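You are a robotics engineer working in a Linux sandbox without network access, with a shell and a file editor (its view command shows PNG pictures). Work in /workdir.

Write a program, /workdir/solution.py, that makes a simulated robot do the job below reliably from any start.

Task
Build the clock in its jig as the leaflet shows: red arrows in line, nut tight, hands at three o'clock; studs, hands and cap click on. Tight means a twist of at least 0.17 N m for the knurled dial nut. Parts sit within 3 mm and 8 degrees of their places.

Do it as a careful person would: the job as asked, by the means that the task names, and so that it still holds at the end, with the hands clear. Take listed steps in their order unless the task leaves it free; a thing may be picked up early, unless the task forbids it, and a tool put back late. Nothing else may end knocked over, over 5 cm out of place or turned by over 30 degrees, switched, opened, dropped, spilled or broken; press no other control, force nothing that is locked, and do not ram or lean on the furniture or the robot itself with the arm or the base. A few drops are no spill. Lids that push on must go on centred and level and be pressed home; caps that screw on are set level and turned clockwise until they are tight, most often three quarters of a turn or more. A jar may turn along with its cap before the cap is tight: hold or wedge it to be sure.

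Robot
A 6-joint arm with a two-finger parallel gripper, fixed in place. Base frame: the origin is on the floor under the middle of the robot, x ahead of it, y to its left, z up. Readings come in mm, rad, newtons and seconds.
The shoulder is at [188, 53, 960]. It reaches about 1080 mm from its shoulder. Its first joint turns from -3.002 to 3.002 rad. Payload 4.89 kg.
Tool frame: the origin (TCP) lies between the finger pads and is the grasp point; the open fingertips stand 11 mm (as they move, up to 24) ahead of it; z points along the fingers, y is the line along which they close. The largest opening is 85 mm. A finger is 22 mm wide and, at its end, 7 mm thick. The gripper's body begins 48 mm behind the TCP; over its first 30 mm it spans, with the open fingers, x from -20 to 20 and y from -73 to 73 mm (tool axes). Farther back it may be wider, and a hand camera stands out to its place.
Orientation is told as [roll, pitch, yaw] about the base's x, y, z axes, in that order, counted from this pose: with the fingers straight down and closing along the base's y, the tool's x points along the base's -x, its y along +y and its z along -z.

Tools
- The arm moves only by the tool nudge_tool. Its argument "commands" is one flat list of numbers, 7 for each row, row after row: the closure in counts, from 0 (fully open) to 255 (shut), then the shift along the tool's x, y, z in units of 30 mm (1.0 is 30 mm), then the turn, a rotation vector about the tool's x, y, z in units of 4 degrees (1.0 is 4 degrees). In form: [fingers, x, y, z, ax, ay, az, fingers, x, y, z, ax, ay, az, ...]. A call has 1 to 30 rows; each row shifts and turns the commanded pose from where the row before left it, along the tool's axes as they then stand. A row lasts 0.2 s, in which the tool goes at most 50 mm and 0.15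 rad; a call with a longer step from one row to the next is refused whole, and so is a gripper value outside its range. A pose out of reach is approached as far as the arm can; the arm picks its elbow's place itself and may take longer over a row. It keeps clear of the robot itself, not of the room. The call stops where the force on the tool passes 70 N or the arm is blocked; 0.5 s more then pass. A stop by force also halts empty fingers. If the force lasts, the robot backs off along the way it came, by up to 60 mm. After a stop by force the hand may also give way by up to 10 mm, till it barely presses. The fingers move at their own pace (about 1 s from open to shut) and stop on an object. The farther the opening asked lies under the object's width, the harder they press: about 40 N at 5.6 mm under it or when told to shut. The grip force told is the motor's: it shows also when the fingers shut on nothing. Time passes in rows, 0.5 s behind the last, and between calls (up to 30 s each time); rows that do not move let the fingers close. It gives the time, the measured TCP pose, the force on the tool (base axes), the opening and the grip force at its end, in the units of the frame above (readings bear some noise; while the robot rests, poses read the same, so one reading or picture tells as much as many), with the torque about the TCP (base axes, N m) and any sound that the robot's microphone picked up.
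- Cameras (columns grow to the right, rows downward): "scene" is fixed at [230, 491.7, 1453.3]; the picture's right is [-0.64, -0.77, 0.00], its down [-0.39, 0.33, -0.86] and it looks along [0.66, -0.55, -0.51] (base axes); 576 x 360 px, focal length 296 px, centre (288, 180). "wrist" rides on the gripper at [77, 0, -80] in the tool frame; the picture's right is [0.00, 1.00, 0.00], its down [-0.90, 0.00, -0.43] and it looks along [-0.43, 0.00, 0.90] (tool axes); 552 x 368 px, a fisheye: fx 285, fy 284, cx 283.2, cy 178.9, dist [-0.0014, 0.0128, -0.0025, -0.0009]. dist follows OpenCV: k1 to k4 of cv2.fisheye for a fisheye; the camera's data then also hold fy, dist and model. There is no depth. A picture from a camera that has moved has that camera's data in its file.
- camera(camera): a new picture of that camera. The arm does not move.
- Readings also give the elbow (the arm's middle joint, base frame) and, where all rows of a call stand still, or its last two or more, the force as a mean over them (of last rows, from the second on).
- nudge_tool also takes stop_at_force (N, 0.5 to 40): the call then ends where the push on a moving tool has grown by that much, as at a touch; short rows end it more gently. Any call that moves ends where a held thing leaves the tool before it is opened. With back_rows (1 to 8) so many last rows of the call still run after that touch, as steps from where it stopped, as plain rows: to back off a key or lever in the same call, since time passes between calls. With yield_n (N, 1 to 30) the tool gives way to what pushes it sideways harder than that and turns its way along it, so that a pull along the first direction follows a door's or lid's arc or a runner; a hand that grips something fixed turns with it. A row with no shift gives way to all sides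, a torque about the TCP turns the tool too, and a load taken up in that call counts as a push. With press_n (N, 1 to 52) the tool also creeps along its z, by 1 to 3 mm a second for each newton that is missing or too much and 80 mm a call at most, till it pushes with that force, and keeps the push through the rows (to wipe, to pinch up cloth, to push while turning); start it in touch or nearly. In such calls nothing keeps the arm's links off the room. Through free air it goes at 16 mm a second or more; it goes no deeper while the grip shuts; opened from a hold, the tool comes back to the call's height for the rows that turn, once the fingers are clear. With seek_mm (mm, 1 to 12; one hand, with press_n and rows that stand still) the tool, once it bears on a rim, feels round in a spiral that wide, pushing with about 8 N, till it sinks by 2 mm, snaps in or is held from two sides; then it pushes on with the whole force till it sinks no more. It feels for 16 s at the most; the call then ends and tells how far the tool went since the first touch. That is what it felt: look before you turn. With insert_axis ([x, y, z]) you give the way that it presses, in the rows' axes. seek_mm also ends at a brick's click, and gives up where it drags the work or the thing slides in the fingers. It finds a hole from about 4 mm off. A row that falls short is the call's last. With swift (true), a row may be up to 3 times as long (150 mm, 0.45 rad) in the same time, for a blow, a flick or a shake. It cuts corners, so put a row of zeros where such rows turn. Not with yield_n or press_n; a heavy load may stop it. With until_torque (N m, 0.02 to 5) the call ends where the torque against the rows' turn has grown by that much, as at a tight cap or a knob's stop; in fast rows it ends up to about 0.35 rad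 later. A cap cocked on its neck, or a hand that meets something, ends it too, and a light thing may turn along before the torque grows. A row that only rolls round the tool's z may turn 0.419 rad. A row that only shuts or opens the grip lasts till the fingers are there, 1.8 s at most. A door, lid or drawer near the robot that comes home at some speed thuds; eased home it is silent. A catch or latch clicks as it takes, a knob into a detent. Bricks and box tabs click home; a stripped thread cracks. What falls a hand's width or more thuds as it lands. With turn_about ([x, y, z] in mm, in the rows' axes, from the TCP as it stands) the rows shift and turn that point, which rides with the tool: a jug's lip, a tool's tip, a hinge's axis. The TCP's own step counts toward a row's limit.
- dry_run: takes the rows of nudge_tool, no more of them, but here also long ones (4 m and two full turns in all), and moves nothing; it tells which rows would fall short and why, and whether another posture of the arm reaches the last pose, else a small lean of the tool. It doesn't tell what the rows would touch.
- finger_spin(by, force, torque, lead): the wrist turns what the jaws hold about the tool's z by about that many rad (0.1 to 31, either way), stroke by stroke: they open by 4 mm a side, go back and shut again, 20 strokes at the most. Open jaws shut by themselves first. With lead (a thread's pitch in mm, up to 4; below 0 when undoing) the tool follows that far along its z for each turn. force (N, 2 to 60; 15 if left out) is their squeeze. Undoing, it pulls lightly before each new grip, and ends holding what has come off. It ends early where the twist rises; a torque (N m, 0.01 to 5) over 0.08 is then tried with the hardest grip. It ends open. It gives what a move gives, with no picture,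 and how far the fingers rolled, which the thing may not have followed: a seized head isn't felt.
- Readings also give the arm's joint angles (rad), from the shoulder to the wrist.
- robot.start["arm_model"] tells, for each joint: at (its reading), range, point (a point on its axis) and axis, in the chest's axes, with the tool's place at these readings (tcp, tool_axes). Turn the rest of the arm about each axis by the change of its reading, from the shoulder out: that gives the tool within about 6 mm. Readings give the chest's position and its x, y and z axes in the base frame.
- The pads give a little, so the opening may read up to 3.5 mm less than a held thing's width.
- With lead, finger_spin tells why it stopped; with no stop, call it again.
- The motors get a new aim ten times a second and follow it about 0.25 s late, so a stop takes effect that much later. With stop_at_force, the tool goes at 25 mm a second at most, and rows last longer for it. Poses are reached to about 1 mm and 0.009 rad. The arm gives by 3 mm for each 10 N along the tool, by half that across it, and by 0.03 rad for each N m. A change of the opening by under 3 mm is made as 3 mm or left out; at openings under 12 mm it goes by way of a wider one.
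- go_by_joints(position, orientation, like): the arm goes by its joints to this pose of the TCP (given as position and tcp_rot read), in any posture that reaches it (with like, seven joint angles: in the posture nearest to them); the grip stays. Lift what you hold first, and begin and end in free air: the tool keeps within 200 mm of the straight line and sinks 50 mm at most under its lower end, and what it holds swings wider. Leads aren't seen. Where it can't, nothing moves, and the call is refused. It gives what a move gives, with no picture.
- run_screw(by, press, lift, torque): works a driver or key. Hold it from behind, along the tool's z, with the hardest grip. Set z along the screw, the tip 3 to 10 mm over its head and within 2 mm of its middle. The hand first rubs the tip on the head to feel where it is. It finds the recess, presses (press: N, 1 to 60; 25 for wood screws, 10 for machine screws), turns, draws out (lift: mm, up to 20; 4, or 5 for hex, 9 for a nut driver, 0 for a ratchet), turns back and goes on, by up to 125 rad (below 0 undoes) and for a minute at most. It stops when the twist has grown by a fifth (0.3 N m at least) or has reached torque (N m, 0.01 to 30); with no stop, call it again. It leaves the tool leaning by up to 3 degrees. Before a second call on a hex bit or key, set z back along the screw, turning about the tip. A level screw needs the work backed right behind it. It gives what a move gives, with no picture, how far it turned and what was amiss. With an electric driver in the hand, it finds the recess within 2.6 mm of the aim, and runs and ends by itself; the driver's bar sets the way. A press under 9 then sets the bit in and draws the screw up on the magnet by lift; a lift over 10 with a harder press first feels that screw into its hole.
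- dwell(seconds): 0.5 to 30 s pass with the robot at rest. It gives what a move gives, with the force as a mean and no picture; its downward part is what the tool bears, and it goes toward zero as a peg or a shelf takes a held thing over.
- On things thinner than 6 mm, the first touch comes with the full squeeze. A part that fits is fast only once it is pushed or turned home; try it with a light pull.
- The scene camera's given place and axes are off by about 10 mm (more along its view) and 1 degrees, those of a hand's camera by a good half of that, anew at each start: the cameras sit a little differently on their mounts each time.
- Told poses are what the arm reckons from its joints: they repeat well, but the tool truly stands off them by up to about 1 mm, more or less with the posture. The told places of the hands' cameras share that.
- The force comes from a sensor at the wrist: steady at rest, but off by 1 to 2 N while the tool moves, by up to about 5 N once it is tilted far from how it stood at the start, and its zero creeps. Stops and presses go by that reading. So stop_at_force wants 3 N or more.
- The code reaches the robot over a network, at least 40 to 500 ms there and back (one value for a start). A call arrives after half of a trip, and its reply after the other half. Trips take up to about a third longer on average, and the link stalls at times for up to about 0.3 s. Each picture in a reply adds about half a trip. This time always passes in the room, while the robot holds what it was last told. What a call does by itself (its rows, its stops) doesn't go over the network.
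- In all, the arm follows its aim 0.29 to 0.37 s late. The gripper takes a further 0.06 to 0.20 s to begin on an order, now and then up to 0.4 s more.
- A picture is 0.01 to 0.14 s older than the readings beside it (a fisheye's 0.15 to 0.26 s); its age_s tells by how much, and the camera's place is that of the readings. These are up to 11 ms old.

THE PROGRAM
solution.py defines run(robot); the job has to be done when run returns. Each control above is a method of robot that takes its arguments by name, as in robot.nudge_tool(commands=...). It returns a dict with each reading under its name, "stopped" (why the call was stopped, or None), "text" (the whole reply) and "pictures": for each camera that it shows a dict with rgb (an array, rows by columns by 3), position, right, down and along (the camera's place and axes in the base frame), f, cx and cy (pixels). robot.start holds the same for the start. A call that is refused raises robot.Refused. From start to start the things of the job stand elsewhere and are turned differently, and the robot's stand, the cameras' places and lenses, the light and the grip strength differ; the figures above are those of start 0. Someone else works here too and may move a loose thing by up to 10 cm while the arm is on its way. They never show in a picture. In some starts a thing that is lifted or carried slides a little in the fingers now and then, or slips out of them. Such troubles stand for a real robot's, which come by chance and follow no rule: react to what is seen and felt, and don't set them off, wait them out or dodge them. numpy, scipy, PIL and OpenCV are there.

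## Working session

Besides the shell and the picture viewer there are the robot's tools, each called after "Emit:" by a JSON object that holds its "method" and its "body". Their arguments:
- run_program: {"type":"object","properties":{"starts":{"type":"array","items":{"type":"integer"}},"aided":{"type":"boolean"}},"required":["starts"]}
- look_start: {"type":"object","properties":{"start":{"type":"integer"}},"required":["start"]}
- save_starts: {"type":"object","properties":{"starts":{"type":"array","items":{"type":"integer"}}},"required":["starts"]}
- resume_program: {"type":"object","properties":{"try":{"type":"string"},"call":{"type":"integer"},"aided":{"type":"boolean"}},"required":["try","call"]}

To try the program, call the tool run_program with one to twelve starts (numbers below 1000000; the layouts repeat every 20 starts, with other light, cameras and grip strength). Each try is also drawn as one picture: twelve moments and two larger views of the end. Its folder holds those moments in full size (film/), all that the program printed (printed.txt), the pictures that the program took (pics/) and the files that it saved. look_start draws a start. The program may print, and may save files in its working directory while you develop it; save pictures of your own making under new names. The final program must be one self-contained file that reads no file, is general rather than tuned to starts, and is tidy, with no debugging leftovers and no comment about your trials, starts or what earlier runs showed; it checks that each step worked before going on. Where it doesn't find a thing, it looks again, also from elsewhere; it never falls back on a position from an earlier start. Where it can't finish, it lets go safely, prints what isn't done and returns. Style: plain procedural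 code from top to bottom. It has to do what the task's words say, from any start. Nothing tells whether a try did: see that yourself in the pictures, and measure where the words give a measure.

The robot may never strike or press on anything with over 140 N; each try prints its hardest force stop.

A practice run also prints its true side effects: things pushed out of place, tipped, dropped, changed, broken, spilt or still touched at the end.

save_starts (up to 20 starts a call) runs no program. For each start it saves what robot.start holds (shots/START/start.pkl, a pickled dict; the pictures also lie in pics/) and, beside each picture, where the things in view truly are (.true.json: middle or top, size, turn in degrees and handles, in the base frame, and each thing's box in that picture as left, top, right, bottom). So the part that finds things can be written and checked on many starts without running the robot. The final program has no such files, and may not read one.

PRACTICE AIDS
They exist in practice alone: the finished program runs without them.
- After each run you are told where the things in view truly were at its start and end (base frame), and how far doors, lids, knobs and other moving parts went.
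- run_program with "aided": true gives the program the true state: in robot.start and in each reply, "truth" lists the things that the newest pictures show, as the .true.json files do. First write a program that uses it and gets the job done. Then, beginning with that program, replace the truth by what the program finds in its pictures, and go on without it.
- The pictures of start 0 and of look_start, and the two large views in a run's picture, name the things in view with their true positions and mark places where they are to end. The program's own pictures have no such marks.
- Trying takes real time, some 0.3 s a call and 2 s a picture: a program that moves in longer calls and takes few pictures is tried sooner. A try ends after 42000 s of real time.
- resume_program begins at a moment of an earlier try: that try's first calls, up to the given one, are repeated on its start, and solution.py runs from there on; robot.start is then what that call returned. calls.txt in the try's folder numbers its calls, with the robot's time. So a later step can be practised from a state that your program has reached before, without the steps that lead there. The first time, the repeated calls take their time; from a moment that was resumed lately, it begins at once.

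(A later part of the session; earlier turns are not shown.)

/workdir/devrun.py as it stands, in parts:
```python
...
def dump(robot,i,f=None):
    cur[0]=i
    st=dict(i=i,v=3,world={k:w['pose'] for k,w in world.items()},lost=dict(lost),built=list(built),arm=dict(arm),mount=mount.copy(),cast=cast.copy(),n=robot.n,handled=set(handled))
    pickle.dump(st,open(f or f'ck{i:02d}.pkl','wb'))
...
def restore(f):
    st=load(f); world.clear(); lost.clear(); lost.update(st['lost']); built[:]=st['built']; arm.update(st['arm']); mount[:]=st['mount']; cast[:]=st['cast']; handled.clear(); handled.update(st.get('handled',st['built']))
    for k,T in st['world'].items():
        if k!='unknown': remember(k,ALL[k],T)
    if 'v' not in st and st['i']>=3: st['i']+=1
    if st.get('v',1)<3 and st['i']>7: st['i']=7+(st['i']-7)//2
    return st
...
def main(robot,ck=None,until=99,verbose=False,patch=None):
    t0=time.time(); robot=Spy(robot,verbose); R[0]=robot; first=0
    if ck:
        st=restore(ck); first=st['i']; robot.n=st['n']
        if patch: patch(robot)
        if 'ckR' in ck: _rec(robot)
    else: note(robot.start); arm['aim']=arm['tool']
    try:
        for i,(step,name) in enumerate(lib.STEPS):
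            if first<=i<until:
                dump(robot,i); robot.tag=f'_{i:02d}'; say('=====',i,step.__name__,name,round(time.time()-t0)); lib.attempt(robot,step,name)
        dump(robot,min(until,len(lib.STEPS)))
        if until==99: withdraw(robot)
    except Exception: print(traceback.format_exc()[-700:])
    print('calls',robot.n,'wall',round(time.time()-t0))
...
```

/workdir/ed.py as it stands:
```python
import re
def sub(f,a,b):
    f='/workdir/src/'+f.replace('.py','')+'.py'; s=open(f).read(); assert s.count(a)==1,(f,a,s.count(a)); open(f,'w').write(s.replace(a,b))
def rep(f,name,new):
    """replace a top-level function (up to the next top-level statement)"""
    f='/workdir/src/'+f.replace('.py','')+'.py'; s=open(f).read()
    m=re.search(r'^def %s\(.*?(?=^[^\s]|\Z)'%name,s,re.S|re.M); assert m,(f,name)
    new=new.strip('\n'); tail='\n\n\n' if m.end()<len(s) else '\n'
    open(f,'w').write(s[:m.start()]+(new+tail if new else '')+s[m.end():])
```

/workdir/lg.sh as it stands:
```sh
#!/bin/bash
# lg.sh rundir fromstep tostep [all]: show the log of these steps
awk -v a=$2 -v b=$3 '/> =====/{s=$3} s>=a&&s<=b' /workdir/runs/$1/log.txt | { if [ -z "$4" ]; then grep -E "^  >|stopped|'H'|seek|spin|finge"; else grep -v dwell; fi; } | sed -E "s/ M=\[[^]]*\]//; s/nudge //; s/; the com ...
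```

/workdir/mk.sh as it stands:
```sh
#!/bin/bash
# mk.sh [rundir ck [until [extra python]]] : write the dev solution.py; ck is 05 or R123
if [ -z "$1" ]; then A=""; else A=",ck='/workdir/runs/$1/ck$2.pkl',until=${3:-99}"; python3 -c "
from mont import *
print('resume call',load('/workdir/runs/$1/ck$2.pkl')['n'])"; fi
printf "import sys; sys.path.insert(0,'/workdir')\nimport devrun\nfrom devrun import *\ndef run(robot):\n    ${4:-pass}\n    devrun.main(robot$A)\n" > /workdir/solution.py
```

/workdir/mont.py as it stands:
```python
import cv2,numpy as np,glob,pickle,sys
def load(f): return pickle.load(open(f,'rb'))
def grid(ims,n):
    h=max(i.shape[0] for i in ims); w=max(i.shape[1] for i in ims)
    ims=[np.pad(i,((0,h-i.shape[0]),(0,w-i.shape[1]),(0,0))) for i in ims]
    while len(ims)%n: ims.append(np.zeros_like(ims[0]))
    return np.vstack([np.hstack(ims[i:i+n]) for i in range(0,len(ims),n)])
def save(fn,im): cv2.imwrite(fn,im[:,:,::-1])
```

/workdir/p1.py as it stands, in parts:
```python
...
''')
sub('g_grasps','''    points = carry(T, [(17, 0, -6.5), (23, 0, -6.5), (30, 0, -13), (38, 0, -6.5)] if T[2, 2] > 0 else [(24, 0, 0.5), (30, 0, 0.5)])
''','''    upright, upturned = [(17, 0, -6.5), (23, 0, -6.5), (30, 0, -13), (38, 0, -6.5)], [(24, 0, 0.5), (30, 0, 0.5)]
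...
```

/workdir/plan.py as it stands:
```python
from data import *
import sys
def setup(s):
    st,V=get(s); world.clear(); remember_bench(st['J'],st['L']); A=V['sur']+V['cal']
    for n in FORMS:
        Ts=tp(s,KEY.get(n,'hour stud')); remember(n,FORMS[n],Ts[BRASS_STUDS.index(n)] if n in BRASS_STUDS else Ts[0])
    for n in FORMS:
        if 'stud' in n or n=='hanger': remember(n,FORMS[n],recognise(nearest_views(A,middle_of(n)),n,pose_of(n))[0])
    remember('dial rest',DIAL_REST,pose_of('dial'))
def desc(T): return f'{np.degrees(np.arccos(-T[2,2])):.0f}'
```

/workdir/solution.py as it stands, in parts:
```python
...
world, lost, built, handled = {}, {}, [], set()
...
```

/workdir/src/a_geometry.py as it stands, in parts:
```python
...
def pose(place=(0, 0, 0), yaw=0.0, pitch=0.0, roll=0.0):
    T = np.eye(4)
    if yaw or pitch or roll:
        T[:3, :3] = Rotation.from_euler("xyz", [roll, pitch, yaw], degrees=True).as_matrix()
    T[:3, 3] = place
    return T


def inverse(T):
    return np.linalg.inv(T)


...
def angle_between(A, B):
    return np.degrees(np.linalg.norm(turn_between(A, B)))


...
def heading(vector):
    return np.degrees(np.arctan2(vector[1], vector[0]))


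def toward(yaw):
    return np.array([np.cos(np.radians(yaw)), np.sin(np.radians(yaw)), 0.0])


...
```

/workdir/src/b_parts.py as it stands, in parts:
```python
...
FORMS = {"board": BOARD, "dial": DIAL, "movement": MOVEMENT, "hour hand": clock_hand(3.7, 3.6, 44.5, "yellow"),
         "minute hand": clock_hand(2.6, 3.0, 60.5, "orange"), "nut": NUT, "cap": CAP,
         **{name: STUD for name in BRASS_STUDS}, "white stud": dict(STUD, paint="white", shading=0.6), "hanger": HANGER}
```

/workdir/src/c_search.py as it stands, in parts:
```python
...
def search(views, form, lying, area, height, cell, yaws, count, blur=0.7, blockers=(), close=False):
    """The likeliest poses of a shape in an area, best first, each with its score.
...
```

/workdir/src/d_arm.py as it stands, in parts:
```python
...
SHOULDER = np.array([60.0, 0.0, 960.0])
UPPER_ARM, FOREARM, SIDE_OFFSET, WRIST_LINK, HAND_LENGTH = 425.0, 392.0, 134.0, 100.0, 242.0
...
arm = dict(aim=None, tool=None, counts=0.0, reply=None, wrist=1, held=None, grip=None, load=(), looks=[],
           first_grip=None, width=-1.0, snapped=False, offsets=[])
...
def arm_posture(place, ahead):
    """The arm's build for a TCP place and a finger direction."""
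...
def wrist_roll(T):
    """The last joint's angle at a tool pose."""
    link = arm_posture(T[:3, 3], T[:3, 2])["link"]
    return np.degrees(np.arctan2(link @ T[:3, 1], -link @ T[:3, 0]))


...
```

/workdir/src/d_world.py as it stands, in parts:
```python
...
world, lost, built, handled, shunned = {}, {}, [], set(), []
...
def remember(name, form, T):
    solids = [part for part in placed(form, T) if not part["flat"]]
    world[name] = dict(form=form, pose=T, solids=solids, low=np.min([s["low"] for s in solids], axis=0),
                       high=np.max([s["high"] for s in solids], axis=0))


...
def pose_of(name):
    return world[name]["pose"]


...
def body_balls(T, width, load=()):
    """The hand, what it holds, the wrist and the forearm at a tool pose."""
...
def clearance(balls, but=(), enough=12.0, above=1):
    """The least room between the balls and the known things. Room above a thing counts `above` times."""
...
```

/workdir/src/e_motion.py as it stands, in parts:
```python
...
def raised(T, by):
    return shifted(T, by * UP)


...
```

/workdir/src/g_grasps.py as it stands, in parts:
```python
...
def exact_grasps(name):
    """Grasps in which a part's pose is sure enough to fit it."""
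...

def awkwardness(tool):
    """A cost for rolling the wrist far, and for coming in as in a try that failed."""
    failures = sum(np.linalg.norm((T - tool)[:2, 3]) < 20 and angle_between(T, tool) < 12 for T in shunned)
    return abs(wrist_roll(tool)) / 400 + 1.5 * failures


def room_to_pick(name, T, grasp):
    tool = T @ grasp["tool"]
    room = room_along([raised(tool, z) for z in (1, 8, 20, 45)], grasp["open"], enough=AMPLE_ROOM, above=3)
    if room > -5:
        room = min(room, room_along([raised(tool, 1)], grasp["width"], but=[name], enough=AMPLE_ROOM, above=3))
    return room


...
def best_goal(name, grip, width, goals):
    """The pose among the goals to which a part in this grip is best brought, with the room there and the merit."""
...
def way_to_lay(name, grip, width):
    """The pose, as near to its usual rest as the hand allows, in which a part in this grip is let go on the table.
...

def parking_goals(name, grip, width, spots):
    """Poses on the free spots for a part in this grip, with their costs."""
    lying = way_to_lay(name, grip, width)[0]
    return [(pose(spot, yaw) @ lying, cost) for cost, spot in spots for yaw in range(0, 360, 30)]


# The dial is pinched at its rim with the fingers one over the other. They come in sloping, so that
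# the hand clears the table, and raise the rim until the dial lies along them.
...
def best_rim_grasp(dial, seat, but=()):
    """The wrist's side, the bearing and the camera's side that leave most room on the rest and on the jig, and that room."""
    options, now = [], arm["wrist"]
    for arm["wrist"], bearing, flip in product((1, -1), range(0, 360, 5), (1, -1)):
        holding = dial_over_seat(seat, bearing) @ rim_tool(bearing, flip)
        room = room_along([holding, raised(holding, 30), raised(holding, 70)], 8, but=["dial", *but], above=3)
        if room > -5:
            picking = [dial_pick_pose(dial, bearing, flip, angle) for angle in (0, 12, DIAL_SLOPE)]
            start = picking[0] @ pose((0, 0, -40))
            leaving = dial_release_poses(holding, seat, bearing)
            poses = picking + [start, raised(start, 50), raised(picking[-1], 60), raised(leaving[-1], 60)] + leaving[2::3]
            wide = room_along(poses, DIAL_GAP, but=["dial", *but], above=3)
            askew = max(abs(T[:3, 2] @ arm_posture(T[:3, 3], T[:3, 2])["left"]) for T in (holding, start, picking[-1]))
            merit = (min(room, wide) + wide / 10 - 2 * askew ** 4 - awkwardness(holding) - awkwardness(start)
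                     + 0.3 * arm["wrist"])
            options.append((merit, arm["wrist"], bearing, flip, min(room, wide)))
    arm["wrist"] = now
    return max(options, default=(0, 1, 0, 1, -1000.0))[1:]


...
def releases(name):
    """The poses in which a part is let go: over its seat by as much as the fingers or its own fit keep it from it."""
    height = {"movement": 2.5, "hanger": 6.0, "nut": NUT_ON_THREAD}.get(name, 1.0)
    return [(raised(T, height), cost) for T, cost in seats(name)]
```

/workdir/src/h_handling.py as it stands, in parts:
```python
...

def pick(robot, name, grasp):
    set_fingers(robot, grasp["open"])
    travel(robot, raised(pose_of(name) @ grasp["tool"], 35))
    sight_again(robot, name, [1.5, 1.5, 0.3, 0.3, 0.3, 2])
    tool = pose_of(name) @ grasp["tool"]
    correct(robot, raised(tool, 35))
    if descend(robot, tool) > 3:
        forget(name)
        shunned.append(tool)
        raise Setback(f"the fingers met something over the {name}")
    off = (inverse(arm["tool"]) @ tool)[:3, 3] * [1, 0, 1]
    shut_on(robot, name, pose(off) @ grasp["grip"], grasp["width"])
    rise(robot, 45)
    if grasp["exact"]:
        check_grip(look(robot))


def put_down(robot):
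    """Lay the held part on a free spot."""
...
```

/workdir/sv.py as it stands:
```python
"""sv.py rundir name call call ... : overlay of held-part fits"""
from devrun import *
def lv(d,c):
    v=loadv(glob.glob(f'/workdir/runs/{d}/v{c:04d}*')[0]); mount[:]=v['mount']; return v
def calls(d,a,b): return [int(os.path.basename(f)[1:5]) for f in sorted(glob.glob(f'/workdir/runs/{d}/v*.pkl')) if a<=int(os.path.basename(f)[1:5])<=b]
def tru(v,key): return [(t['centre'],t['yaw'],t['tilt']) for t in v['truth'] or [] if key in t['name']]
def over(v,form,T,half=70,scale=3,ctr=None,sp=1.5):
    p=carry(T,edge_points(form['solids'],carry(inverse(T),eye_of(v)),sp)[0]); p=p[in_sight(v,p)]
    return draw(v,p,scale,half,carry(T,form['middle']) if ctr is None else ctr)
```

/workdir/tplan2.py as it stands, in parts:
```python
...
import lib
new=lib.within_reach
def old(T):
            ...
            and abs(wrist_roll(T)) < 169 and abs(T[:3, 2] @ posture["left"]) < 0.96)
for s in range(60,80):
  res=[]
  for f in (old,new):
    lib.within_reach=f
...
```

```bash
cd /workdir && cat > dryan.py <<'E'
from lib import *
import re
D=load('runs/033_start211/dry.pkl')
def feat(T):
    p=arm_posture(T[:3,3],T[:3,2]); f=(p['forearm_end']-T[:3,3])@T[:3,:3]
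    e=(p['elbow']-T[:3,3])@T[:3,:3]
    return [p['fold'],p['stretch'],np.linalg.norm(abs(f)-(0,45,115)),T[:3,2]@p['left'],wrist_roll(T),*f]
ok=[];bad=[]
for ps,txt in D:
    m=re.search(r'\(row (\d+): ([^;]*)',txt)
    k=int(m[1])-1 if m else len(ps)
    ok+=[feat(T) for T in ps[:k]]
    if m and 'body' in m[2]: bad.append(feat(ps[k]))
ok=np.array(ok);bad=np.array(bad)
print(len(ok),len(bad))
b=bad[(bad[:,0]>-125)|(bad[:,1]>345)]
print(b[np.argsort(-b[:,2])][:45].round(1))
print(np.histogram(ok[:,2],[0,60,65,70,75,80,85,88,95])[0])
E
python3 dryan.py; grep -n "counts\|fingers\|opening" runs/033_start211/*.py 2>/dev/null | head -5; cat runs/033_start211/calls.txt | head -3 | cut -c1-150
```

```text
20836 31
[[ -23.4  307.8  259.1    0.7  142.7 -140.    18.8 -331.5]
 [-153.2  403.6   85.3   -0.9   28.3   54.9 -109.  -127.7]
 [ -71.7  374.1   84.1   -0.9   85.3  -57.9 -105.1 -125.6]
 [ -29.7  375.    83.3   -0.9  -81.8   69.2   91.  -120. ]
 [ -16.9  628.6   82.8   -0.9  -83.    67.7   92.4 -120.2]
 [ -55.6  461.5   81.9   -0.9   34.6   43.2 -113.6 -127.1]
 [  -8.2  677.4   81.6   -0.9   24.4   71.6  -84.2 -116.5]
 [ -64.1  621.4   81.5   -0.9   33.6   46.1 -111.3 -126.1]
 [   9.1  622.2   81.1   -0.9   29.6   56.8 -102.4 -122.7]
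 [  -3.5  481.5   81.    -0.9 -101.5   45.2  111.3 -125.7]
 [   0.7  515.6   80.4   -0.8   67.5  -27.2 -119.5 -128.2]
 [ -78.3  499.    80.3   -0.8   43.3   23.9 -120.4 -128.5]
 [ -29.4  579.8   80.2   -0.9 -106.3   37.1  115.1 -126.5]
 [ -19.2  553.8   79.7   -0.8   45.2   20.2 -120.9 -128.3]
 [ -12.2  574.9   79.6   -0.9  -91.7   55.5  101.7 -121.4]
 [ -10.7  403.8   79.5   -0.8 -134.8  -20.3  120.7 -128.1]
 [ -24.1  463.5   79.3   -0.9 -113.8   23.5  119.6 -127.6]
 [ -31.6  599.1   79.1   -0.9 -109.8   30.2  117.2 -126.6]
 [ -16.8  583.4   79.1   -0.8 -128.3   -5.9  122.7 -128.6]
 [ -58.   417.1   79.    -0.9   41.8   29.  -117.6 -126.7]
 [ -86.5  292.2   79.    -0.9   64.   -19.1 -120.6 -127.8]
 [  -7.1  519.5   78.9   -0.8 -131.   -12.2  121.8 -128.1]
 [  -0.3  550.6   78.5   -0.9 -111.5   26.7  117.9 -126.5]
 [   0.1  613.8   78.1   -0.9   49.6   11.8 -121.2 -127.4]
 [-164.   357.5   76.    -0.9 -108.9   27.8  115.2 -124.1]
 [-123.6  629.    74.9   -0.9   69.3  -23.2 -115.7 -123.5]]
[  0   0   0   0   5  45  52 165]
1 3.0 s nudge_tool
2 3.5 s dry_run
3 4.1 s dry_run
```

```bash
cd /workdir && python3 - <<'E'
from ed import *
rep('d_arm','within_reach','''
def elbow_room(T, posture):
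    """The room between the gripper's body and the forearm's end. Under about 12 mm the robot may refuse to go on."""
    return np.linalg.norm(abs((posture["forearm_end"] - T[:3, 3]) @ T[:3, :3]) - (0, 45, 115)) - 74


def within_reach(T):
    posture = arm_posture(T[:3, 3], T[:3, 2])
    return (230 < posture["stretch"] < UPPER_ARM + FOREARM - 12 and posture["span"] > 230
            and (-175 if posture["stretch"] > 345 else -125) < posture["fold"] < 148
            and abs(wrist_roll(T)) < 169 and abs(T[:3, 2] @ posture["left"]) < 0.96 and elbow_room(T, posture) > 0)
'''.replace('elbow_room','wrist_room'))
rep('g_grasps','awkwardness','''
def awkwardness(tool):
    """A cost for rolling or bending the wrist far, and for coming in as in a try that failed."""
    failures = sum(np.linalg.norm((T - tool)[:2, 3]) < 20 and angle_between(T, tool) < 12 for T in shunned)
    cramped = max(0.0, 14 - wrist_room(tool, arm_posture(tool[:3, 3], tool[:3, 2])))
    return abs(wrist_roll(tool)) / 400 + cramped / 5 + 1.5 * failures
''')
sub('g_grasps','''            askew = max(abs(T[:3, 2] @ arm_posture(T[:3, 3], T[:3, 2])["left"]) for T in (holding, start, picking[-1]))
            merit = (min(room, wide) + wide / 10 - 2 * askew ** 4 - awkwardness(holding) - awkwardness(start)
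                     + 0.3 * arm["wrist"])''','''            cost = max(awkwardness(T) for T in (holding, start, picking[-1])) - 0.3 * arm["wrist"]
            merit = min(room, wide) + wide / 10 - cost''')
E
sed -i 's/for f in (old,new):/for f in (new,):/; s/print(s,res\[1\].*/print(s,res[0],flush=True)/; s/for s in range(60,80):/for s in range(int(sys.argv[1]),80,2):/' tplan2.py
export OMP_NUM_THREADS=1; (timeout 570 python3 tplan2.py 60 > a.out &  timeout 570 python3 tplan2.py 61 > b.out; wait); sort a.out b.out
```

```text
60  4.0 4.0 dial-1/155/4.7 2.4 4.0 -9.0 4.0 4.0 4.0 4.0 1.7
61  4.0 4.0 dial+1/60/4.8 4.0 4.0 4.0 3.4 3.3 4.0 4.0 4.0
62  4.0 4.0 dial+1/245/5.3 4.0 4.0 -9.0 4.0 4.0 4.0 4.0 4.0
63  4.0 4.0 dial-1/120/5.5 3.9 4.0 -9.0 3.4 -9.0 4.0 4.0 4.0
64  4.0 4.0 dial+1/230/5.1 4.0 4.0 4.0 4.0 4.0 4.0 4.0 4.0
65  4.0 2.9 dial+1/230/5.6 4.0 4.0 3.9 4.0 4.0 4.0 4.0 4.0
66  4.0 -0.2 dial+1/240/5.3 4.0 4.0 4.0 4.0 4.0 4.0 4.0 4.0
67  4.0 4.0 dial-1/150/6.2 4.0 4.0 4.0 4.0 -0.1 4.0 4.0 4.0
68  4.0 4.0 dial+1/240/6.2 4.0 4.0 4.0 4.0 -9.0 4.0 4.0 4.0
69  4.0 4.0 dial+1/200/5.0 4.0 4.0 3.2 4.0 -9.0 4.0 4.0 4.0
70  4.0 4.0 dial+1/55/4.8 4.0 4.0 4.0 3.5 2.7 4.0 4.0 4.0
71  4.0 3.8 dial+1/235/5.2 4.0 4.0 3.1 2.8 4.0 4.0 4.0 4.0
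72  4.0 4.0 dial-1/155/5.7 4.0 4.0 1.8 3.4 -9.0 4.0 4.0 3.7
73  4.0 -9.0 dial+1/230/5.4 4.0 1.7 3.7 4.0 4.0 4.0 4.0 4.0
74  4.0 3.8 dial+1/50/5.1 4.0 4.0 4.0 4.0 4.0 4.0 4.0 4.0
75  4.0 4.0 dial-1/140/5.3 4.0 4.0 3.2 -9.0 2.9 4.0 4.0 4.0
76  4.0 4.0 dial-1/155/5.1 4.0 4.0 4.0 4.0 4.0 4.0 4.0 4.0
77  4.0 4.0 dial-1/155/4.5 4.0 -9.0 -9.0 4.0 4.0 4.0 4.0 4.0
78  4.0 4.0 dial+1/230/4.8 4.0 1.7 3.2 1.7 4.0 4.0 4.0 4.0
79  4.0 4.0 dial+1/50/5.1 4.0 4.0 4.0 4.0 -9.0 4.0 4.0 4.0
```

```bash
cd /workdir && python3 - <<'E'
from ed import *
sub('g_grasps','''            cost = max(awkwardness(T) for T in (holding, start, picking[-1])) - 0.3 * arm["wrist"]
            merit = min(room, wide) + wide / 10 - cost''','''            cost = max(awkwardness(T) + 2 * (T[:3, 2] @ arm_posture(T[:3, 3], T[:3, 2])["left"]) ** 4
                       for T in (holding, start, picking[-1]))
            merit = min(room, wide) + wide / 10 - cost + 0.3 * arm["wrist"]''')
s=open('devrun.py').read()
s=s.replace("handled=set(handled))","handled=set(handled),shunned=list(shunned))").replace("handled.clear(); handled.update(","shunned[:]=st.get('shunned',[]); handled.clear(); handled.update(")
open('devrun.py','w').write(s)
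E
./mk.sh "" "" "" "devrun.random_drops(robot,3)"; cat solution.py
```

```text
import sys; sys.path.insert(0,'/workdir')
import devrun
from devrun import *
def run(robot):
    devrun.random_drops(robot,3)
    devrun.main(robot)
```

Emit:
{"method": "run_program", "body": {"starts": [231,233,235,237,238,239,230,234], "aided": true}}

```text
start 231: the program ran to its end; ended at 1599 s after 607 calls; force stops 0; side effects: none; picture: runs/034_start231/film.png
truly, at the start (base frame, mm): clock movement middle [556.0, -327.0, 768.0], turned 96.0 degrees; clock hanger middle [512.0, -478.0, 745.0], turned 59.0 degrees; poured dial middle [732.0, 32.0, 771.0], turned -102.0 degrees; knurled dial nut middle [620.0, -443.0, 744.0], turned 161.0 degrees; twelve stud middle [667.0, -645.0, 747.0], turned 154.0 degrees; hour stud middle [480.0, -367.0, 747.0], turned -92.0 degrees; hour stud middle [822.0, -356.0, 747.0], turned -59.0 degrees; short hour hand middle [740.0, -439.0, 759.0], turned -89.0 degrees; long minute hand middle [751.0, -515.0, 759.0], turned -89.0 degrees; centre cap middle [557.0, -95.0, 746.0], turned -85.0 degrees
truly, at the end (base frame, mm): clock movement middle [660.0, -199.0, 776.0], turned -90.0 degrees; clock hanger middle [682.0, -224.0, 766.0], turned -18.0 degrees; poured dial middle [732.0, 32.0, 771.0], turned -102.0 degrees; knurled dial nut middle [620.0, -443.0, 744.0], turned 161.0 degrees; twelve stud middle [667.0, -645.0, 747.0], turned 154.0 degrees; hour stud middle [480.0, -367.0, 747.0], turned -92.0 degrees; hour stud middle [822.0, -356.0, 747.0], turned -59.0 degrees; short hour hand middle [740.0, -439.0, 759.0], turned -89.0 degrees; long minute hand middle [751.0, -515.0, 759.0], turned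 -89.0 degrees; centre cap middle [557.0, -95.0, 746.0], turned -85.0 degrees; clock parts board middle [730.0, -446.0, 753.0], turned -89.0 degrees; clock leaflet middle [956.0, -293.0, 873.0], turned -93.0 degrees
drops: ['brass stud C', 'movement', 'hanger']
movement: dropped for practice
movement: the arm was stopped as it rose (stopped in row 5: the held thing left the tool; the commanded pose is now the measured one)
movement: the arm was stopped on its way (stopped in row 21: the held thing left the tool; the commanded pose is now the measured one)
hanger: dropped for practice
Traceback (most recent call last):
  File "/workdir/devrun.py", line 58, in main
    dump(robot,i); robot.tag=f'_{i:02d}'; say('=====',i,step.__name__,name,round(time.time()-t0)); lib.attempt(robot,step,name)
                                                                                                   ~~~~~~~~~~~^^^^^^^^^^^^^^^^^
  File "/workdir/src/i_steps.py", line 311, in attempt
    return step(robot, name)
  File "/workdir/src/i_steps.py", line 194, in seat_part
    find(robot, name)
    ~~~~^^^^^^^^^^^^^
  File "/workdir/src/i_steps.py", line 64, in find
    raise DeadEnd(f"the {name} is not to be seen")
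lib.DeadEnd: the hanger is not to be seen

calls 607 wall 1615

start 233: the program ran to its end; ended at 1258 s after 470 calls; force stops 0; side effects: none; picture: runs/034_start233/film.png
truly, at the start (base frame, mm): clock movement middle [640.0, -326.0, 768.0], turned 26.0 degrees; clock hanger middle [936.0, -609.0, 745.0], turned 84.0 degrees; poured dial middle [776.0, 47.0, 771.0], turned -89.0 degrees; knurled dial nut middle [562.0, -454.0, 744.0], turned -12.0 degrees; twelve stud middle [792.0, -427.0, 747.0], turned -5.0 degrees; hour stud middle [764.0, -153.0, 755.0], turned -142.0 degrees; hour stud middle [601.0, -206.0, 747.0], turned 15.0 degrees; hour stud middle [706.0, -637.0, 747.0], turned -168.0 degrees; short hour hand middle [731.0, -491.0, 759.0], turned -76.0 degrees; long minute hand middle [758.0, -562.0, 759.0], turned -76.0 degrees; centre cap middle [549.0, -562.0, 746.0], turned -67.0 degrees
truly, at the end (base frame, mm): clock movement middle [711.0, -200.0, 776.0], turned -90.0 degrees; clock hanger middle [941.0, -627.0, 745.0], turned 116.0 degrees; knurled dial nut middle [562.0, -454.0, 744.0], turned -12.0 degrees; hour stud middle [560.0, -379.0, 747.0], turned 30.0 degrees; hour stud middle [602.0, -518.0, 747.0], turned 30.0 degrees; hour stud middle [706.0, -637.0, 747.0], turned -168.0 degrees; short hour hand middle [731.0, -491.0, 759.0], turned -76.0 degrees; long minute hand middle [758.0, -562.0, 759.0], turned -76.0 degrees; centre cap middle [549.0, -562.0, 746.0], turned -67.0 degrees; clock parts board middle [723.0, -499.0, 753.0], turned -76.0 degrees; clock leaflet middle [1002.0, -292.0, 873.0], turned -86.0 degrees
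drops: ['white stud', 'brass stud C', 'movement']
movement: dropped for practice
hanger: the fingers closed to 0.0 mm on the hanger
hanger: the fingers closed to 0.0 mm on the hanger
hanger: the fingers closed to 0.0 mm on the hanger
hanger: there is no room to take the hanger
hanger: there is no room to take the hanger
hanger: there is no room to take the hanger
hanger: there is no room to take the hanger
hanger: there is no room to take the hanger
Traceback (most recent call last):
  File "/workdir/devrun.py", line 58, in main
    dump(robot,i); robot.tag=f'_{i:02d}'; say('=====',i,step.__name__,name,round(time.time()-t0)); lib.attempt(robot,step,name)
                                                                                                   ~~~~~~~~~~~^^^^^^^^^^^^^^^^^
  File "/workdir/src/i_steps.py", line 316, in attempt
    raise Setback(f"the {name} keeps failing")
lib.Setback: the hanger keeps failing

calls 470 wall 1017

start 235: the program ran to its end; ended at 2816 s after 1109 calls; force stops 0; side effects: none; picture: runs/034_start235/film.png
truly, at the start (base frame, mm): clock movement middle [554.0, -307.0, 768.0], turned 83.0 degrees; clock hanger middle [575.0, -510.0, 745.0], turned -123.0 degrees; poured dial middle [661.0, -22.0, 771.0], turned -38.0 degrees; knurled dial nut middle [554.0, -437.0, 744.0], turned 84.0 degrees; hour stud middle [841.0, -143.0, 747.0], turned 138.0 degrees; hour stud middle [581.0, -650.0, 747.0], turned -102.0 degrees; short hour hand middle [792.0, -479.0, 759.0], turned -72.0 degrees; long minute hand middle [823.0, -549.0, 759.0], turned -72.0 degrees
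truly, at the end (base frame, mm): poured dial middle [710.0, -250.0, 771.0], turned -88.0 degrees; knurled dial nut middle [711.0, -250.0, 778.0], turned 94.0 degrees; twelve stud middle [780.0, -248.0, 777.0], turned 59.0 degrees; hour stud middle [708.0, -180.0, 777.0], turned 49.0 degrees; hour stud middle [640.0, -253.0, 777.0], turned -147.0 degrees; hour stud middle [713.0, -320.0, 777.0], turned -111.0 degrees; short hour hand middle [711.0, -269.0, 789.0], turned -89.0 degrees; long minute hand middle [737.0, -250.0, 796.0], turned -88.0 degrees; centre cap middle [711.0, -250.0, 805.0], turned -41.0 degrees; dial rest middle [660.0, -22.0, 754.0], turned -63.0 degrees; clock parts board middle [784.0, -488.0, 753.0], turned -72.0 degrees; clock leaflet middle [1036.0, -205.0, 873.0], turned -93.0 degrees
drops: ['hour hand', 'cap', 'minute hand']
hour hand: dropped for practice
minute hand: dropped for practice
cap: dropped for practice
calls 1109 wall 2548

start 237: the program ran to its end; ended at 5004 s after 1975 calls; force stops 0; side effects: none; picture: runs/034_start237/film.png
truly, at the start (base frame, mm): clock movement middle [619.0, -327.0, 768.0], turned -111.0 degrees; clock hanger middle [600.0, -490.0, 745.0], turned 57.0 degrees; poured dial middle [631.0, 1.0, 771.0], turned -31.0 degrees; knurled dial nut middle [478.0, -455.0, 744.0], turned -115.0 degrees; twelve stud middle [588.0, -564.0, 747.0], turned -57.0 degrees; hour stud middle [708.0, -628.0, 747.0], turned 36.0 degrees; hour stud middle [725.0, -221.0, 755.0], turned -175.0 degrees; hour stud middle [494.0, -254.0, 747.0], turned 51.0 degrees; centre cap middle [466.0, -597.0, 746.0], turned 173.0 degrees
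truly, at the end (base frame, mm): poured dial middle [660.0, -200.0, 771.0], turned -90.0 degrees; twelve stud middle [530.0, -519.0, 747.0], turned 30.0 degrees; hour stud middle [708.0, -628.0, 747.0], turned 36.0 degrees; hour stud middle [547.0, -394.0, 747.0], turned 119.0 degrees; hour stud middle [494.0, -254.0, 747.0], turned 51.0 degrees; short hour hand middle [749.0, -478.0, 759.0], turned -92.0 degrees; long minute hand middle [755.0, -554.0, 759.0], turned -92.0 degrees; centre cap middle [466.0, -597.0, 746.0], turned 173.0 degrees; clock parts board middle [739.0, -483.0, 753.0], turned -92.0 degrees
drops: ['white stud', 'hanger', 'movement']
movement: dropped for practice
hanger: dropped for practice
white stud: the white stud is not in its place
white stud: the white stud is not in its place
white stud: the white stud is not in its place
white stud: the white stud is not in its place
white stud: the white stud is not in its place
white stud: the white stud is not in its place
white stud: the white stud is not in its place
white stud: the white stud is not in its place
Traceback (most recent call last):
  File "/workdir/devrun.py", line 58, in main
    dump(robot,i); robot.tag=f'_{i:02d}'; say('=====',i,step.__name__,name,round(time.time()-t0)); lib.attempt(robot,step,name)
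                                                                                                   ~~~~~~~~~~~^^^^^^^^^^^^^^^^^
  File "/workdir/src/i_steps.py", line 316, in attempt
    raise Setback(f"the {name} keeps failing")
lib.Setback: the white stud keeps failing

calls 1975 wall 3346

start 238: the program ran to its end; ended at 2623 s after 1142 calls; force stops 0; side effects: none; picture: runs/034_start238/film.png
truly, at the start (base frame, mm): clock movement middle [613.0, -584.0, 768.0], turned -81.0 degrees; clock hanger middle [862.0, -311.0, 745.0], turned -9.0 degrees; poured dial middle [683.0, 120.0, 771.0], turned -32.0 degrees; knurled dial nut middle [668.0, -267.0, 744.0], turned 160.0 degrees; twelve stud middle [600.0, -434.0, 747.0], turned -63.0 degrees; hour stud middle [554.0, -427.0, 747.0], turned -118.0 degrees; hour stud middle [725.0, -600.0, 747.0], turned -115.0 degrees; hour stud middle [715.0, -164.0, 755.0], turned -117.0 degrees; short hour hand middle [758.0, -418.0, 759.0], turned -104.0 degrees; long minute hand middle [748.0, -494.0, 759.0], turned -104.0 degrees; centre cap middle [797.0, -271.0, 746.0], turned -131.0 degrees
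truly, at the end (base frame, mm): poured dial middle [711.0, -150.0, 771.0], turned -90.0 degrees; knurled dial nut middle [710.0, -150.0, 778.0], turned -175.0 degrees; twelve stud middle [781.0, -150.0, 777.0], turned -93.0 degrees; hour stud middle [711.0, -80.0, 777.0], turned 46.0 degrees; hour stud middle [641.0, -150.0, 777.0], turned -166.0 degrees; hour stud middle [711.0, -220.0, 777.0], turned 173.0 degrees; short hour hand middle [710.0, -169.0, 789.0], turned -90.0 degrees; long minute hand middle [737.0, -150.0, 796.0], turned -91.0 degrees; centre cap middle [710.0, -150.0, 805.0], turned -95.0 degrees; clock leaflet middle [1024.0, -170.0, 873.0], turned -94.0 degrees; dial rest middle [683.0, 120.0, 754.0], turned -57.0 degrees; clock parts board middle [747.0, -421.0, 753.0], turned -104.0 degrees
drops: ['minute hand', 'hour hand', 'cap']
hour hand: dropped for practice
hour hand: the fingers closed to 0.0 mm on the hour hand
minute hand: dropped for practice
cap: dropped for practice
calls 1142 wall 2426

start 239: the program ran to its end; ended at 3794 s after 1723 calls; force stops 0; side effects: none; picture: runs/034_start239/film.png
truly, at the start (base frame, mm): clock movement middle [472.0, -210.0, 768.0], turned 174.0 degrees; clock hanger middle [468.0, -560.0, 745.0], turned 109.0 degrees; poured dial middle [561.0, 2.0, 771.0], turned -36.0 degrees; knurled dial nut middle [514.0, -416.0, 744.0], turned -160.0 degrees; twelve stud middle [759.0, -343.0, 747.0], turned -86.0 degrees; hour stud middle [568.0, -350.0, 747.0], turned -176.0 degrees; hour stud middle [704.0, -355.0, 747.0], turned -31.0 degrees; short hour hand middle [667.0, -494.0, 759.0], turned -100.0 degrees; long minute hand middle [662.0, -571.0, 759.0],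 turned -100.0 degrees; centre cap middle [511.0, -328.0, 746.0], turned 31.0 degrees; clock parts board middle [656.0, -499.0, 753.0], turned -100.0 degrees
truly, at the end (base frame, mm): poured dial middle [611.0, -200.0, 771.0], turned -92.0 degrees; hour stud middle [568.0, -350.0, 747.0], turned -176.0 degrees; hour stud middle [500.0, -460.0, 747.0], turned 30.0 degrees; short hour hand middle [667.0, -494.0, 759.0], turned -100.0 degrees; long minute hand middle [662.0, -571.0, 759.0], turned -100.0 degrees; centre cap middle [511.0, -328.0, 746.0], turned 31.0 degrees; clock parts board middle [656.0, -499.0, 753.0], turned -100.0 degrees; clock leaflet middle [925.0, -302.0, 873.0], turned -93.0 degrees; dial rest middle [561.0, 2.0, 754.0], turned -61.0 degrees
drops: ['nut', 'brass stud C', 'brass stud B']
nut: dropped for practice
brass stud A: the brass stud A is not in its place
brass stud A: the brass stud A is not in its place
brass stud A: the brass stud A is not in its place
brass stud A: the brass stud A is not in its place
brass stud A: the brass stud A is not in its place
brass stud A: the brass stud A is not in its place
brass stud A: the brass stud A is not in its place
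brass stud A: the brass stud A is not in its place
Traceback (most recent call last):
  File "/workdir/devrun.py", line 58, in main
    dump(robot,i); robot.tag=f'_{i:02d}'; say('=====',i,step.__name__,name,round(time.time()-t0)); lib.attempt(robot,step,name)
                                                                                                   ~~~~~~~~~~~^^^^^^^^^^^^^^^^^
  File "/workdir/src/i_steps.py", line 316, in attempt
    raise Setback(f"the {name} keeps failing")
lib.Setback: the brass stud A keeps failing

calls 1723 wall 2561

start 230: the program ran to its end; ended at 3576 s after 1669 calls; force stops 0; side effects: none; picture: runs/034_start230/film.png
truly, at the start (base frame, mm): clock movement middle [474.0, -529.0, 768.0], turned -70.0 degrees; clock hanger middle [639.0, -280.0, 745.0], turned -37.0 degrees; poured dial middle [481.0, 38.0, 771.0], turned -34.0 degrees; knurled dial nut middle [429.0, -182.0, 744.0], turned 78.0 degrees; twelve stud middle [425.0, -325.0, 747.0], turned -114.0 degrees; hour stud middle [648.0, -558.0, 747.0], turned 123.0 degrees; hour stud middle [709.0, -396.0, 747.0], turned -50.0 degrees; hour stud middle [415.0, -379.0, 747.0], turned 147.0 degrees; short hour hand middle [610.0, -418.0, 759.0], turned -87.0 degrees; long minute hand middle [622.0, -494.0, 759.0], turned -87.0 degrees; centre cap middle [506.0, -356.0, 745.0], turned -109.0 degrees; clock parts board middle [600.0, -425.0, 753.0], turned -87.0 degrees
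truly, at the end (base frame, mm): poured dial middle [560.0, -150.0, 771.0], turned -89.0 degrees; hour stud middle [431.0, -571.0, 747.0], turned -150.0 degrees; hour stud middle [415.0, -379.0, 747.0], turned 147.0 degrees; centre cap middle [506.0, -356.0, 745.0], turned -109.0 degrees; clock parts board middle [600.0, -425.0, 753.0], turned -87.0 degrees
drops: ['brass stud A', 'movement', 'hanger']
movement: dropped for practice
hanger: dropped for practice
brass stud A: dropped for practice
brass stud A: the brass stud A is not in its place
brass stud A: the brass stud A is not in its place
brass stud A: the brass stud A is not in its place
brass stud A: the brass stud A is not in its place
brass stud A: the brass stud A is not in its place
brass stud A: the brass stud A is not in its place
brass stud A: the brass stud A is not in its place
Traceback (most recent call last):
  File "/workdir/devrun.py", line 58, in main
    dump(robot,i); robot.tag=f'_{i:02d}'; say('=====',i,step.__name__,name,round(time.time()-t0)); lib.attempt(robot,step,name)
                                                                                                   ~~~~~~~~~~~^^^^^^^^^^^^^^^^^
  File "/workdir/src/i_steps.py", line 316, in attempt
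    raise Setback(f"the {name} keeps failing")
lib.Setback: the brass stud A keeps failing

calls 1669 wall 2526

start 234: the program ran to its end; ended at 3198 s after 1496 calls; force stops 0; side effects: none; picture: runs/034_start234/film.png
truly, at the start (base frame, mm): clock movement middle [453.0, -355.0, 768.0], turned 49.0 degrees; clock hanger middle [730.0, -90.0, 753.0], turned -20.0 degrees; poured dial middle [499.0, 113.0, 771.0], turned -97.0 degrees; knurled dial nut middle [526.0, -209.0, 744.0], turned 63.0 degrees; twelve stud middle [603.0, -50.0, 755.0], turned 118.0 degrees; hour stud middle [667.0, -152.0, 755.0], turned 172.0 degrees; hour stud middle [658.0, -528.0, 747.0], turned -32.0 degrees; hour stud middle [439.0, -488.0, 747.0], turned -32.0 degrees; short hour hand middle [609.0, -363.0, 759.0], turned -90.0 degrees; long minute hand middle [618.0, -439.0, 759.0], turned -90.0 degrees; centre cap middle [716.0, -290.0, 745.0], turned 76.0 degrees; dial rest middle [499.0, 113.0, 754.0], turned -122.0 degrees
truly, at the end (base frame, mm): poured dial middle [611.0, -99.0, 771.0], turned -89.0 degrees; twelve stud middle [460.0, -359.0, 747.0], turned 29.0 degrees; hour stud middle [439.0, -488.0, 747.0], turned -32.0 degrees; short hour hand middle [610.0, -363.0, 759.0], turned -91.0 degrees; long minute hand middle [618.0, -440.0, 759.0], turned -90.0 degrees; clock parts board middle [600.0, -370.0, 753.0], turned -91.0 degrees
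drops: ['brass stud B', 'movement', 'white stud']
movement: dropped for practice
white stud: dropped for practice
white stud: the white stud is not in its place
white stud: the white stud is not in its place
white stud: the white stud is not in its place
white stud: the white stud is no longer where it was
white stud: the white stud is not in its place
white stud: the white stud is not in its place
white stud: the white stud is not in its place
Traceback (most recent call last):
  File "/workdir/devrun.py", line 58, in main
    dump(robot,i); robot.tag=f'_{i:02d}'; say('=====',i,step.__name__,name,round(time.time()-t0)); lib.attempt(robot,step,name)
                                                                                                   ~~~~~~~~~~~^^^^^^^^^^^^^^^^^
  File "/workdir/src/i_steps.py", line 316, in attempt
    raise Setback(f"the {name} keeps failing")
lib.Setback: the white stud keeps failing

calls 1496 wall 2218
```

```bash
cd /workdir && sed -i 's/print(traceback.format_exc()\[-700:\])/print(traceback.format_exc()[-700:] if not isinstance(sys.exc_info()[1],Setback) else f"FAILED: {sys.exc_info()[1]}")/' devrun.py; ./lg.sh 034_start237 7 7 | grep -v "track\|descend" | head -30
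```

```text
 > ===== 7 click_on white stud 1622
 > sits_right white stud False [586.53 -560.12 746.77] [0. 90. -58.2]
 > best_grasp white stud room -1000.0 
 > best_grasp white stud room 4.0 cost 0.5 exact False tool [0. 0. -58.2]
 > sight_again white stud q=0.73 moved [-0.02 0.3 0.05] 0.2 -> [586.5 -559.82 746.82] [-0.2 90. -58.2]
#697 1945.5 {saf: 5, 'rows': 15} p=[533.3, -522.0, 765.7] F=[0.4, -0.3, 0.0] w=13.9/47.5 ["stopped in row 15: FORCE"]
#698 1947.5 {saf: 5, 'rows': 3} p=[533.2, -522.0, 765.7] F=[0.1, -0.5, 0.2] w=13.9/47.8 ["stopped in row 3: FORCE"]
 > recognise white stud q=0.74 [533.1 -515.39 746.46] [0. 89.1 -60.4]
 > park white stud
 > sits_right white stud False [533.1 -515.39 746.46] [0. 89.1 -60.4]
 > best_grasp white stud room -1000.0 
 > best_grasp white stud room 4.0 cost 0.5 exact False tool [-0. -0. -60.4]
 > sight_again white stud q=0.74 moved [-0.24 0.31 0.04] 0.0 -> [532.86 -515.07 746.5] [0. 89.1 -60.4]
 > recognise white stud q=0.68 [529.55 -515.58 746.8] [-180. 90. 118.5]
 > park white stud
 > sits_right white stud False [529.55 -515.58 746.8] [-180. 90. 118.5]
 > best_grasp white stud room -1000.0 
 > best_grasp white stud room 4.0 cost 0.5 exact False tool [0. -0. -61.5]
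 > sight_again white stud q=0.74 moved [0.1 0.19 0.04] 0.2 -> [529.65 -515.38 746.84] [179.7 90. 118.5]
#741 2051.9 {saf: 5, 'rows': 14} p=[531.9, -521.1, 766.2] F=[-0.3, -0.3, -0.5] w=13.6/47.3 ["stopped in row 14: FORCE"]
#742 2053.7 {saf: 5, 'rows': 3} p=[531.9, -521.1, 766.1] F=[0.0, -0.7, 0.1] w=13.6/48.2 ["stopped in row 3: FORCE"]
 > recognise white stud q=0.69 [529.41 -516.4 746.32] [-180. 90. 118.8]
 > park white stud
 > sits_right white stud False [529.41 -516.4 746.32] [-180. 90. 118.8]
 > best_grasp white stud room -1000.0 
 > best_grasp white stud room 4.0 cost 0.5 exact False tool [-0. -0. -61.2]
 > sight_again white stud q=0.75 moved [0.03 0.09 0.05] 0.2 -> [529.45 -516.3 746.37] [179.6 90. 118.6]
 > recognise white stud q=0.74 [530. -515.93 746.53] [180. 90. 119.5]
 > park white stud
 > sits_right white stud False [530. -515.93 746.53] [180. 90. 119.5]
```

```bash
cd /workdir && python3 - <<'E'
from sv import *
restore('runs/034_start237/ck07.pkl'); n='white stud'; print(arm['wrist'],built)
remember(n,FORMS[n],pose([533.1,-515.39,746.46],-60.4,89.1))
goals=releases(n)
for g in exact_grasps(n)[::4]:
    print(room_to_pick(n,pose_of(n),g),best_goal(n,g['grip'],g['width'],goals)[1:],within_reach(pose_of(n)@g['tool']),eul(pose_of(n)@g['tool']))
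g=exact_grasps(n)[0]
for G,_ in goals[::3]:
    T=G@inverse(g['grip']); p=arm_posture(T[:3,3],T[:3,2]); print(eul(T),within_reach(T),round(p['fold']),round(p['stretch']),round(wrist_room(T,p)),round(T[:3,2]@p['left'],2),round(wrist_roll(T)),round(clearance(body_balls(raised(T,1),20),[n],4,3),1))
E
```

```text
1 ['movement', 'hanger', 'dial', 'nut']
-1000.0 (np.float64(-7.744761517222287), np.float64(-7.781745787448799)) False [  0.   -7.1 119.6]
-1000.0 (4.0, np.float64(3.971794349467618)) False [  0.  -10.1 119.6]
-1000.0 (4.0, np.float64(3.9725755269328324)) False [  0.  -13.1 119.6]
-1000.0 (4.0, np.float64(3.9650074299316453)) False [  0.  -17.1 119.6]
[  0.  82. 180.] False -166 480 174 0.67 173 -99.3
[   0.   82. -150.] False -128 519 201 0.98 141 -106.5
[   0.   82. -120.] True 22 635 192 0.93 22 -19.8
[ -0.  82. -90.] True 58 781 173 0.71 8 -10.7
[ -0.  82. -60.] False 79 880 145 0.4 3 -19.0
[  0.  82. -30.] False 80 930 113 0.03 0 -104.6
[-0. 82. -0.] False 79 927 80 -0.34 -3 -106.0
[ 0. 82. 30.] False 76 869 50 -0.68 -7 -109.6
[ 0. 82. 60.] True 43 755 41 -0.92 -19 -20.5
[-0. 82. 90.] False -100 614 -9 -0.98 -128 -158.6
[ -0.  82. 120.] False -153 556 33 -0.74 -171 -122.3
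[ -0.  82. 150.] False -169 480 104 -0.07 -179 -113.1
```

```bash
cd /workdir && python3 - <<'E'
from ed import *
rep('g_grasps','parking_goals','''
def parking_goals(name, grip, width, spots):
    """Poses on the free spots for a part in this grip, with their costs. A stud is best taken with its head to the robot."""
    lying = way_to_lay(name, grip, width)[0]
    goals = [(pose(spot, yaw) @ lying, cost) for cost, spot in spots for yaw in range(0, 360, 30)]
    return [(T, cost + ("stud" in name) * max(0.0, 4 * T[:3, 2] @ toward(heading(T[:3, 3] - SHOULDER) - 15))) for T, cost in goals]
''')
sub('i_steps','''    pick(robot, name, grasp)
    put_down(robot)
''','''    pick(robot, name, grasp)
    put_down(robot)
    if not grasp["exact"]:
        shunned.append(arm["tool"])
''')
E
./lg.sh 034_start233 2 2 all | grep -v "track" | grep -B3 -A12 "best_grasp hanger" | head -75 | cut -c1-190
```

```text
 > ===== 2 seat_part hanger 624
 > sits_right hanger False [957.44 -612.52 745.21] [-0. -22.7 173.6]
 > best_grasp hanger room -1000.0 
 > best_grasp hanger room 4.0 cost 2.4 exact False tool [0. 55. 173.6]
#284 728.9 {'rows': 2} p=[723.4, -186.3, 838.2] F=[1.05, 0.16, 0.63] w=33.6/0.0 
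#285 736.2 {'rows': 30} p=[757.3, -459.2, 856.2] F=[-0.2, 0.0, 1.1] w=33.6/0.1 
#286 739.7 {'rows': 12} p=[910.4, -605.0, 812.4] F=[0.08, -0.24, 2.44] w=33.6/0.0 
 > sight_again hanger q=0.69 moved [-0.01 0.12 0.1] 0.3 -> [957.44 -612.4 745.32] [-0. -22.7 174.]
#289 743.2 {'rows': 1} p=[908.4, -607.3, 811.3] F=[0.3, -0.2, 1.9] w=33.6/0.1 
#290 747.9 {saf: 5, 'rows': 18} p=[908.5, -607.4, 776.6] F=[0.0, -0.9, 2.4] w=33.6/0.0 
 > descend left -0.2
#291 749.9 {'rows': 2} p=[908.4, -607.3, 776.3] F=[-0.2, -0.58, 2.41] w=0.0/30.7 
#292 752.1 {'rows': 2} p=[908.4, -607.3, 776.3] F=[-0.25, -0.5, 2.44] w=31.9/0.1 
 > RECOVER 292
#294 756.5 {saf: 15, 'rows': 10} p=[908.9, -606.5, 825.4] F=[0.2, -0.4, 1.2] w=31.9/0.1 
#295 758.8 {'rows': 2} p=[908.7, -606.8, 825.4] F=[0.46, -0.33, 1.71] w=84.8/0.0 
--
#314 808.5 {'rows': 21} p=[877.8, -572.8, 825.0] F=[0.41, 0.03, 1.05] w=84.8/0.1 
 > recognise hanger q=0.57 [957.37 -612.27 745.69] [1.1 -22.5 173.3]
 > sits_right hanger False [957.37 -612.27 745.69] [1.1 -22.5 173.3]
 > best_grasp hanger room -1000.0 
 > best_grasp hanger room 4.0 cost 2.9 exact False tool [-0. 45. 158.3]
#317 827.3 {'rows': 2} p=[877.8, -572.8, 825.0] F=[0.2, 0.22, 0.92] w=50.8/0.0 
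#318 830.7 {'rows': 11} p=[910.2, -604.8, 813.4] F=[0.44, -0.19, 1.71] w=50.8/0.1 
 > sight_again hanger q=0.72 moved [0.13 -0.32 -0.04] 0.3 -> [957.5 -612.58 745.65] [1. -22.6 173.6]
#321 837.5 {saf: 5, 'rows': 18} p=[910.4, -604.8, 777.7] F=[1.0, -0.5, 1.5] w=50.8/0.2 
 > descend left -1.4
#322 839.9 {'rows': 2} p=[910.3, -604.8, 777.8] F=[0.8, -0.31, 1.36] w=0.0/28.8 
#323 842.0 {'rows': 2} p=[910.3, -604.8, 777.8] F=[0.81, -0.35, 1.36] w=31.9/0.0 
 > RECOVER 323
#325 846.5 {saf: 15, 'rows': 10} p=[910.4, -604.7, 827.0] F=[0.4, -0.5, 0.4] w=31.9/0.0 
#326 848.7 {'rows': 2} p=[910.5, -604.7, 827.1] F=[0.44, -0.37, 0.82] w=84.8/0.0 
#327 854.1 {'rows': 21} p=[713.8, -218.7, 835.0] F=[0.7, 0.15, 0.23] w=84.8/0.0 
#330 861.2 {'rows': 20} p=[724.1, -186.8, 836.0] F=[0.92, -0.27, 0.24] w=84.8/0.1 
--
#345 898.4 {'rows': 21} p=[877.9, -572.4, 825.1] F=[0.91, -0.22, 1.67] w=85.3/0.0 
 > recognise hanger q=0.55 [957.43 -612.32 745.15] [-0. -22.7 173.8]
 > sits_right hanger False [957.43 -612.32 745.15] [-0. -22.7 173.8]
 > best_grasp hanger room -1000.0 
 > best_grasp hanger room 4.0 cost 3.6 exact False tool [0. -45. -36.2]
#348 915.1 {'rows': 2} p=[878.0, -572.4, 825.1] F=[1.07, -0.04, 1.42] w=66.8/0.0 
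#349 919.9 {'rows': 18} p=[916.6, -602.9, 804.2] F=[0.7, 0.39, 1.77] w=66.8/0.0 
 > sight_again hanger q=0.55 moved [0.4 0.37 0.05] 0.4 -> [957.83 -611.95 745.2] [-0. -22.6 174.3]
#352 926.8 {saf: 5, 'rows': 18} p=[916.6, -603.3, 769.3] F=[0.8, -0.4, 2.3] w=66.8/0.1 
 > descend left -0.2
#353 929.0 {'rows': 2} p=[916.4, -603.1, 769.7] F=[0.68, 0.16, 3.0] w=0.0/27.5 
#354 930.9 {'rows': 2} p=[916.4, -602.9, 768.8] F=[0.8, -0.12, 1.95] w=31.9/0.0 
 > RECOVER 354
#356 935.5 {saf: 15, 'rows': 10} p=[916.8, -603.4, 818.8] F=[0.9, 0.2, 1.6] w=31.9/0.0 
#357 937.9 {'rows': 2} p=[916.9, -603.4, 818.7] F=[0.96, 0.1, 1.37] w=85.3/0.2 
#358 942.2 {'rows': 16} p=[724.2, -187.6, 837.7] F=[0.89, 0.64, 0.0] w=85.3/0.1 
#361 949.4 {'rows': 20} p=[713.5, -218.2, 836.8] F=[0.88, 0.52, 0.62] w=85.3/0.1 
--
#376 983.5 {'rows': 18} p=[886.5, -588.0, 825.4] F=[0.78, 0.19, 1.66] w=85.3/0.0 
 > recognise hanger q=0.56 [959.3 -618.48 745.4] [0.4 -23.6 -155.]
 > sits_right hanger False [959.3 -618.48 745.4] [0.4 -23.6 -155.]
 > best_grasp hanger room -1000.0 
 > best_grasp hanger room -1000.0 
 > RECOVER 378
#380 1003.8 {saf: 15, 'rows': 10} p=[886.3, -588.0, 875.8] F=[0.5, -0.1, 1.4] w=85.3/0.0 
#381 1007.7 {'rows': 14} p=[714.4, -218.1, 837.9] F=[0.19, 0.36, 0.39] w=85.3/0.1 
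#384 1014.9 {'rows': 20} p=[724.1, -187.0, 837.9] F=[0.43, 0.25, 0.54] w=85.3/0.0 
#387 1023.0 {'rows': 22} p=[880.2, -564.7, 861.3] F=[0.44, -0.22, 1.99] w=85.3/0.1 
#390 1030.3 {'rows': 20} p=[880.5, -564.9, 861.6] F=[0.07, 0.12, 1.86] w=85.3/0.0 
#393 1037.4 {'rows': 10} p=[879.6, -588.7, 826.0] F=[0.69, 0.56, 1.8] w=85.3/0.0 
#396 1044.2 {'rows': 18} p=[896.9, -601.1, 814.8] F=[0.01, 0.39, 2.1] w=85.3/0.0 
#399 1051.0 {'rows': 18} p=[879.8, -587.9, 826.2] F=[0.14, 0.01, 1.64] w=85.3/0.0 
 > recognise hanger q=0.56 [959.09 -618.41 745.46] [0.2 -23.6 -154.6]
 > sits_right hanger False [959.09 -618.41 745.46] [0.2 -23.6 -154.6]
 > best_grasp hanger room -1000.0 
 > best_grasp hanger room -1000.0 
 > RECOVER 401
#403 1072.0 {saf: 15, 'rows': 10} p=[879.7, -588.0, 876.0] F=[0.9, 0.5, 1.1] w=85.3/0.1 
#404 1075.9 {'rows': 14} p=[712.8, -218.9, 836.2] F=[-0.07, 0.72, 0.69] w=85.3/0.0 
#407 1083.1 {'rows': 20} p=[724.3, -186.9, 836.3] F=[0.82, -0.11, 0.75] w=85.3/0.1 
```

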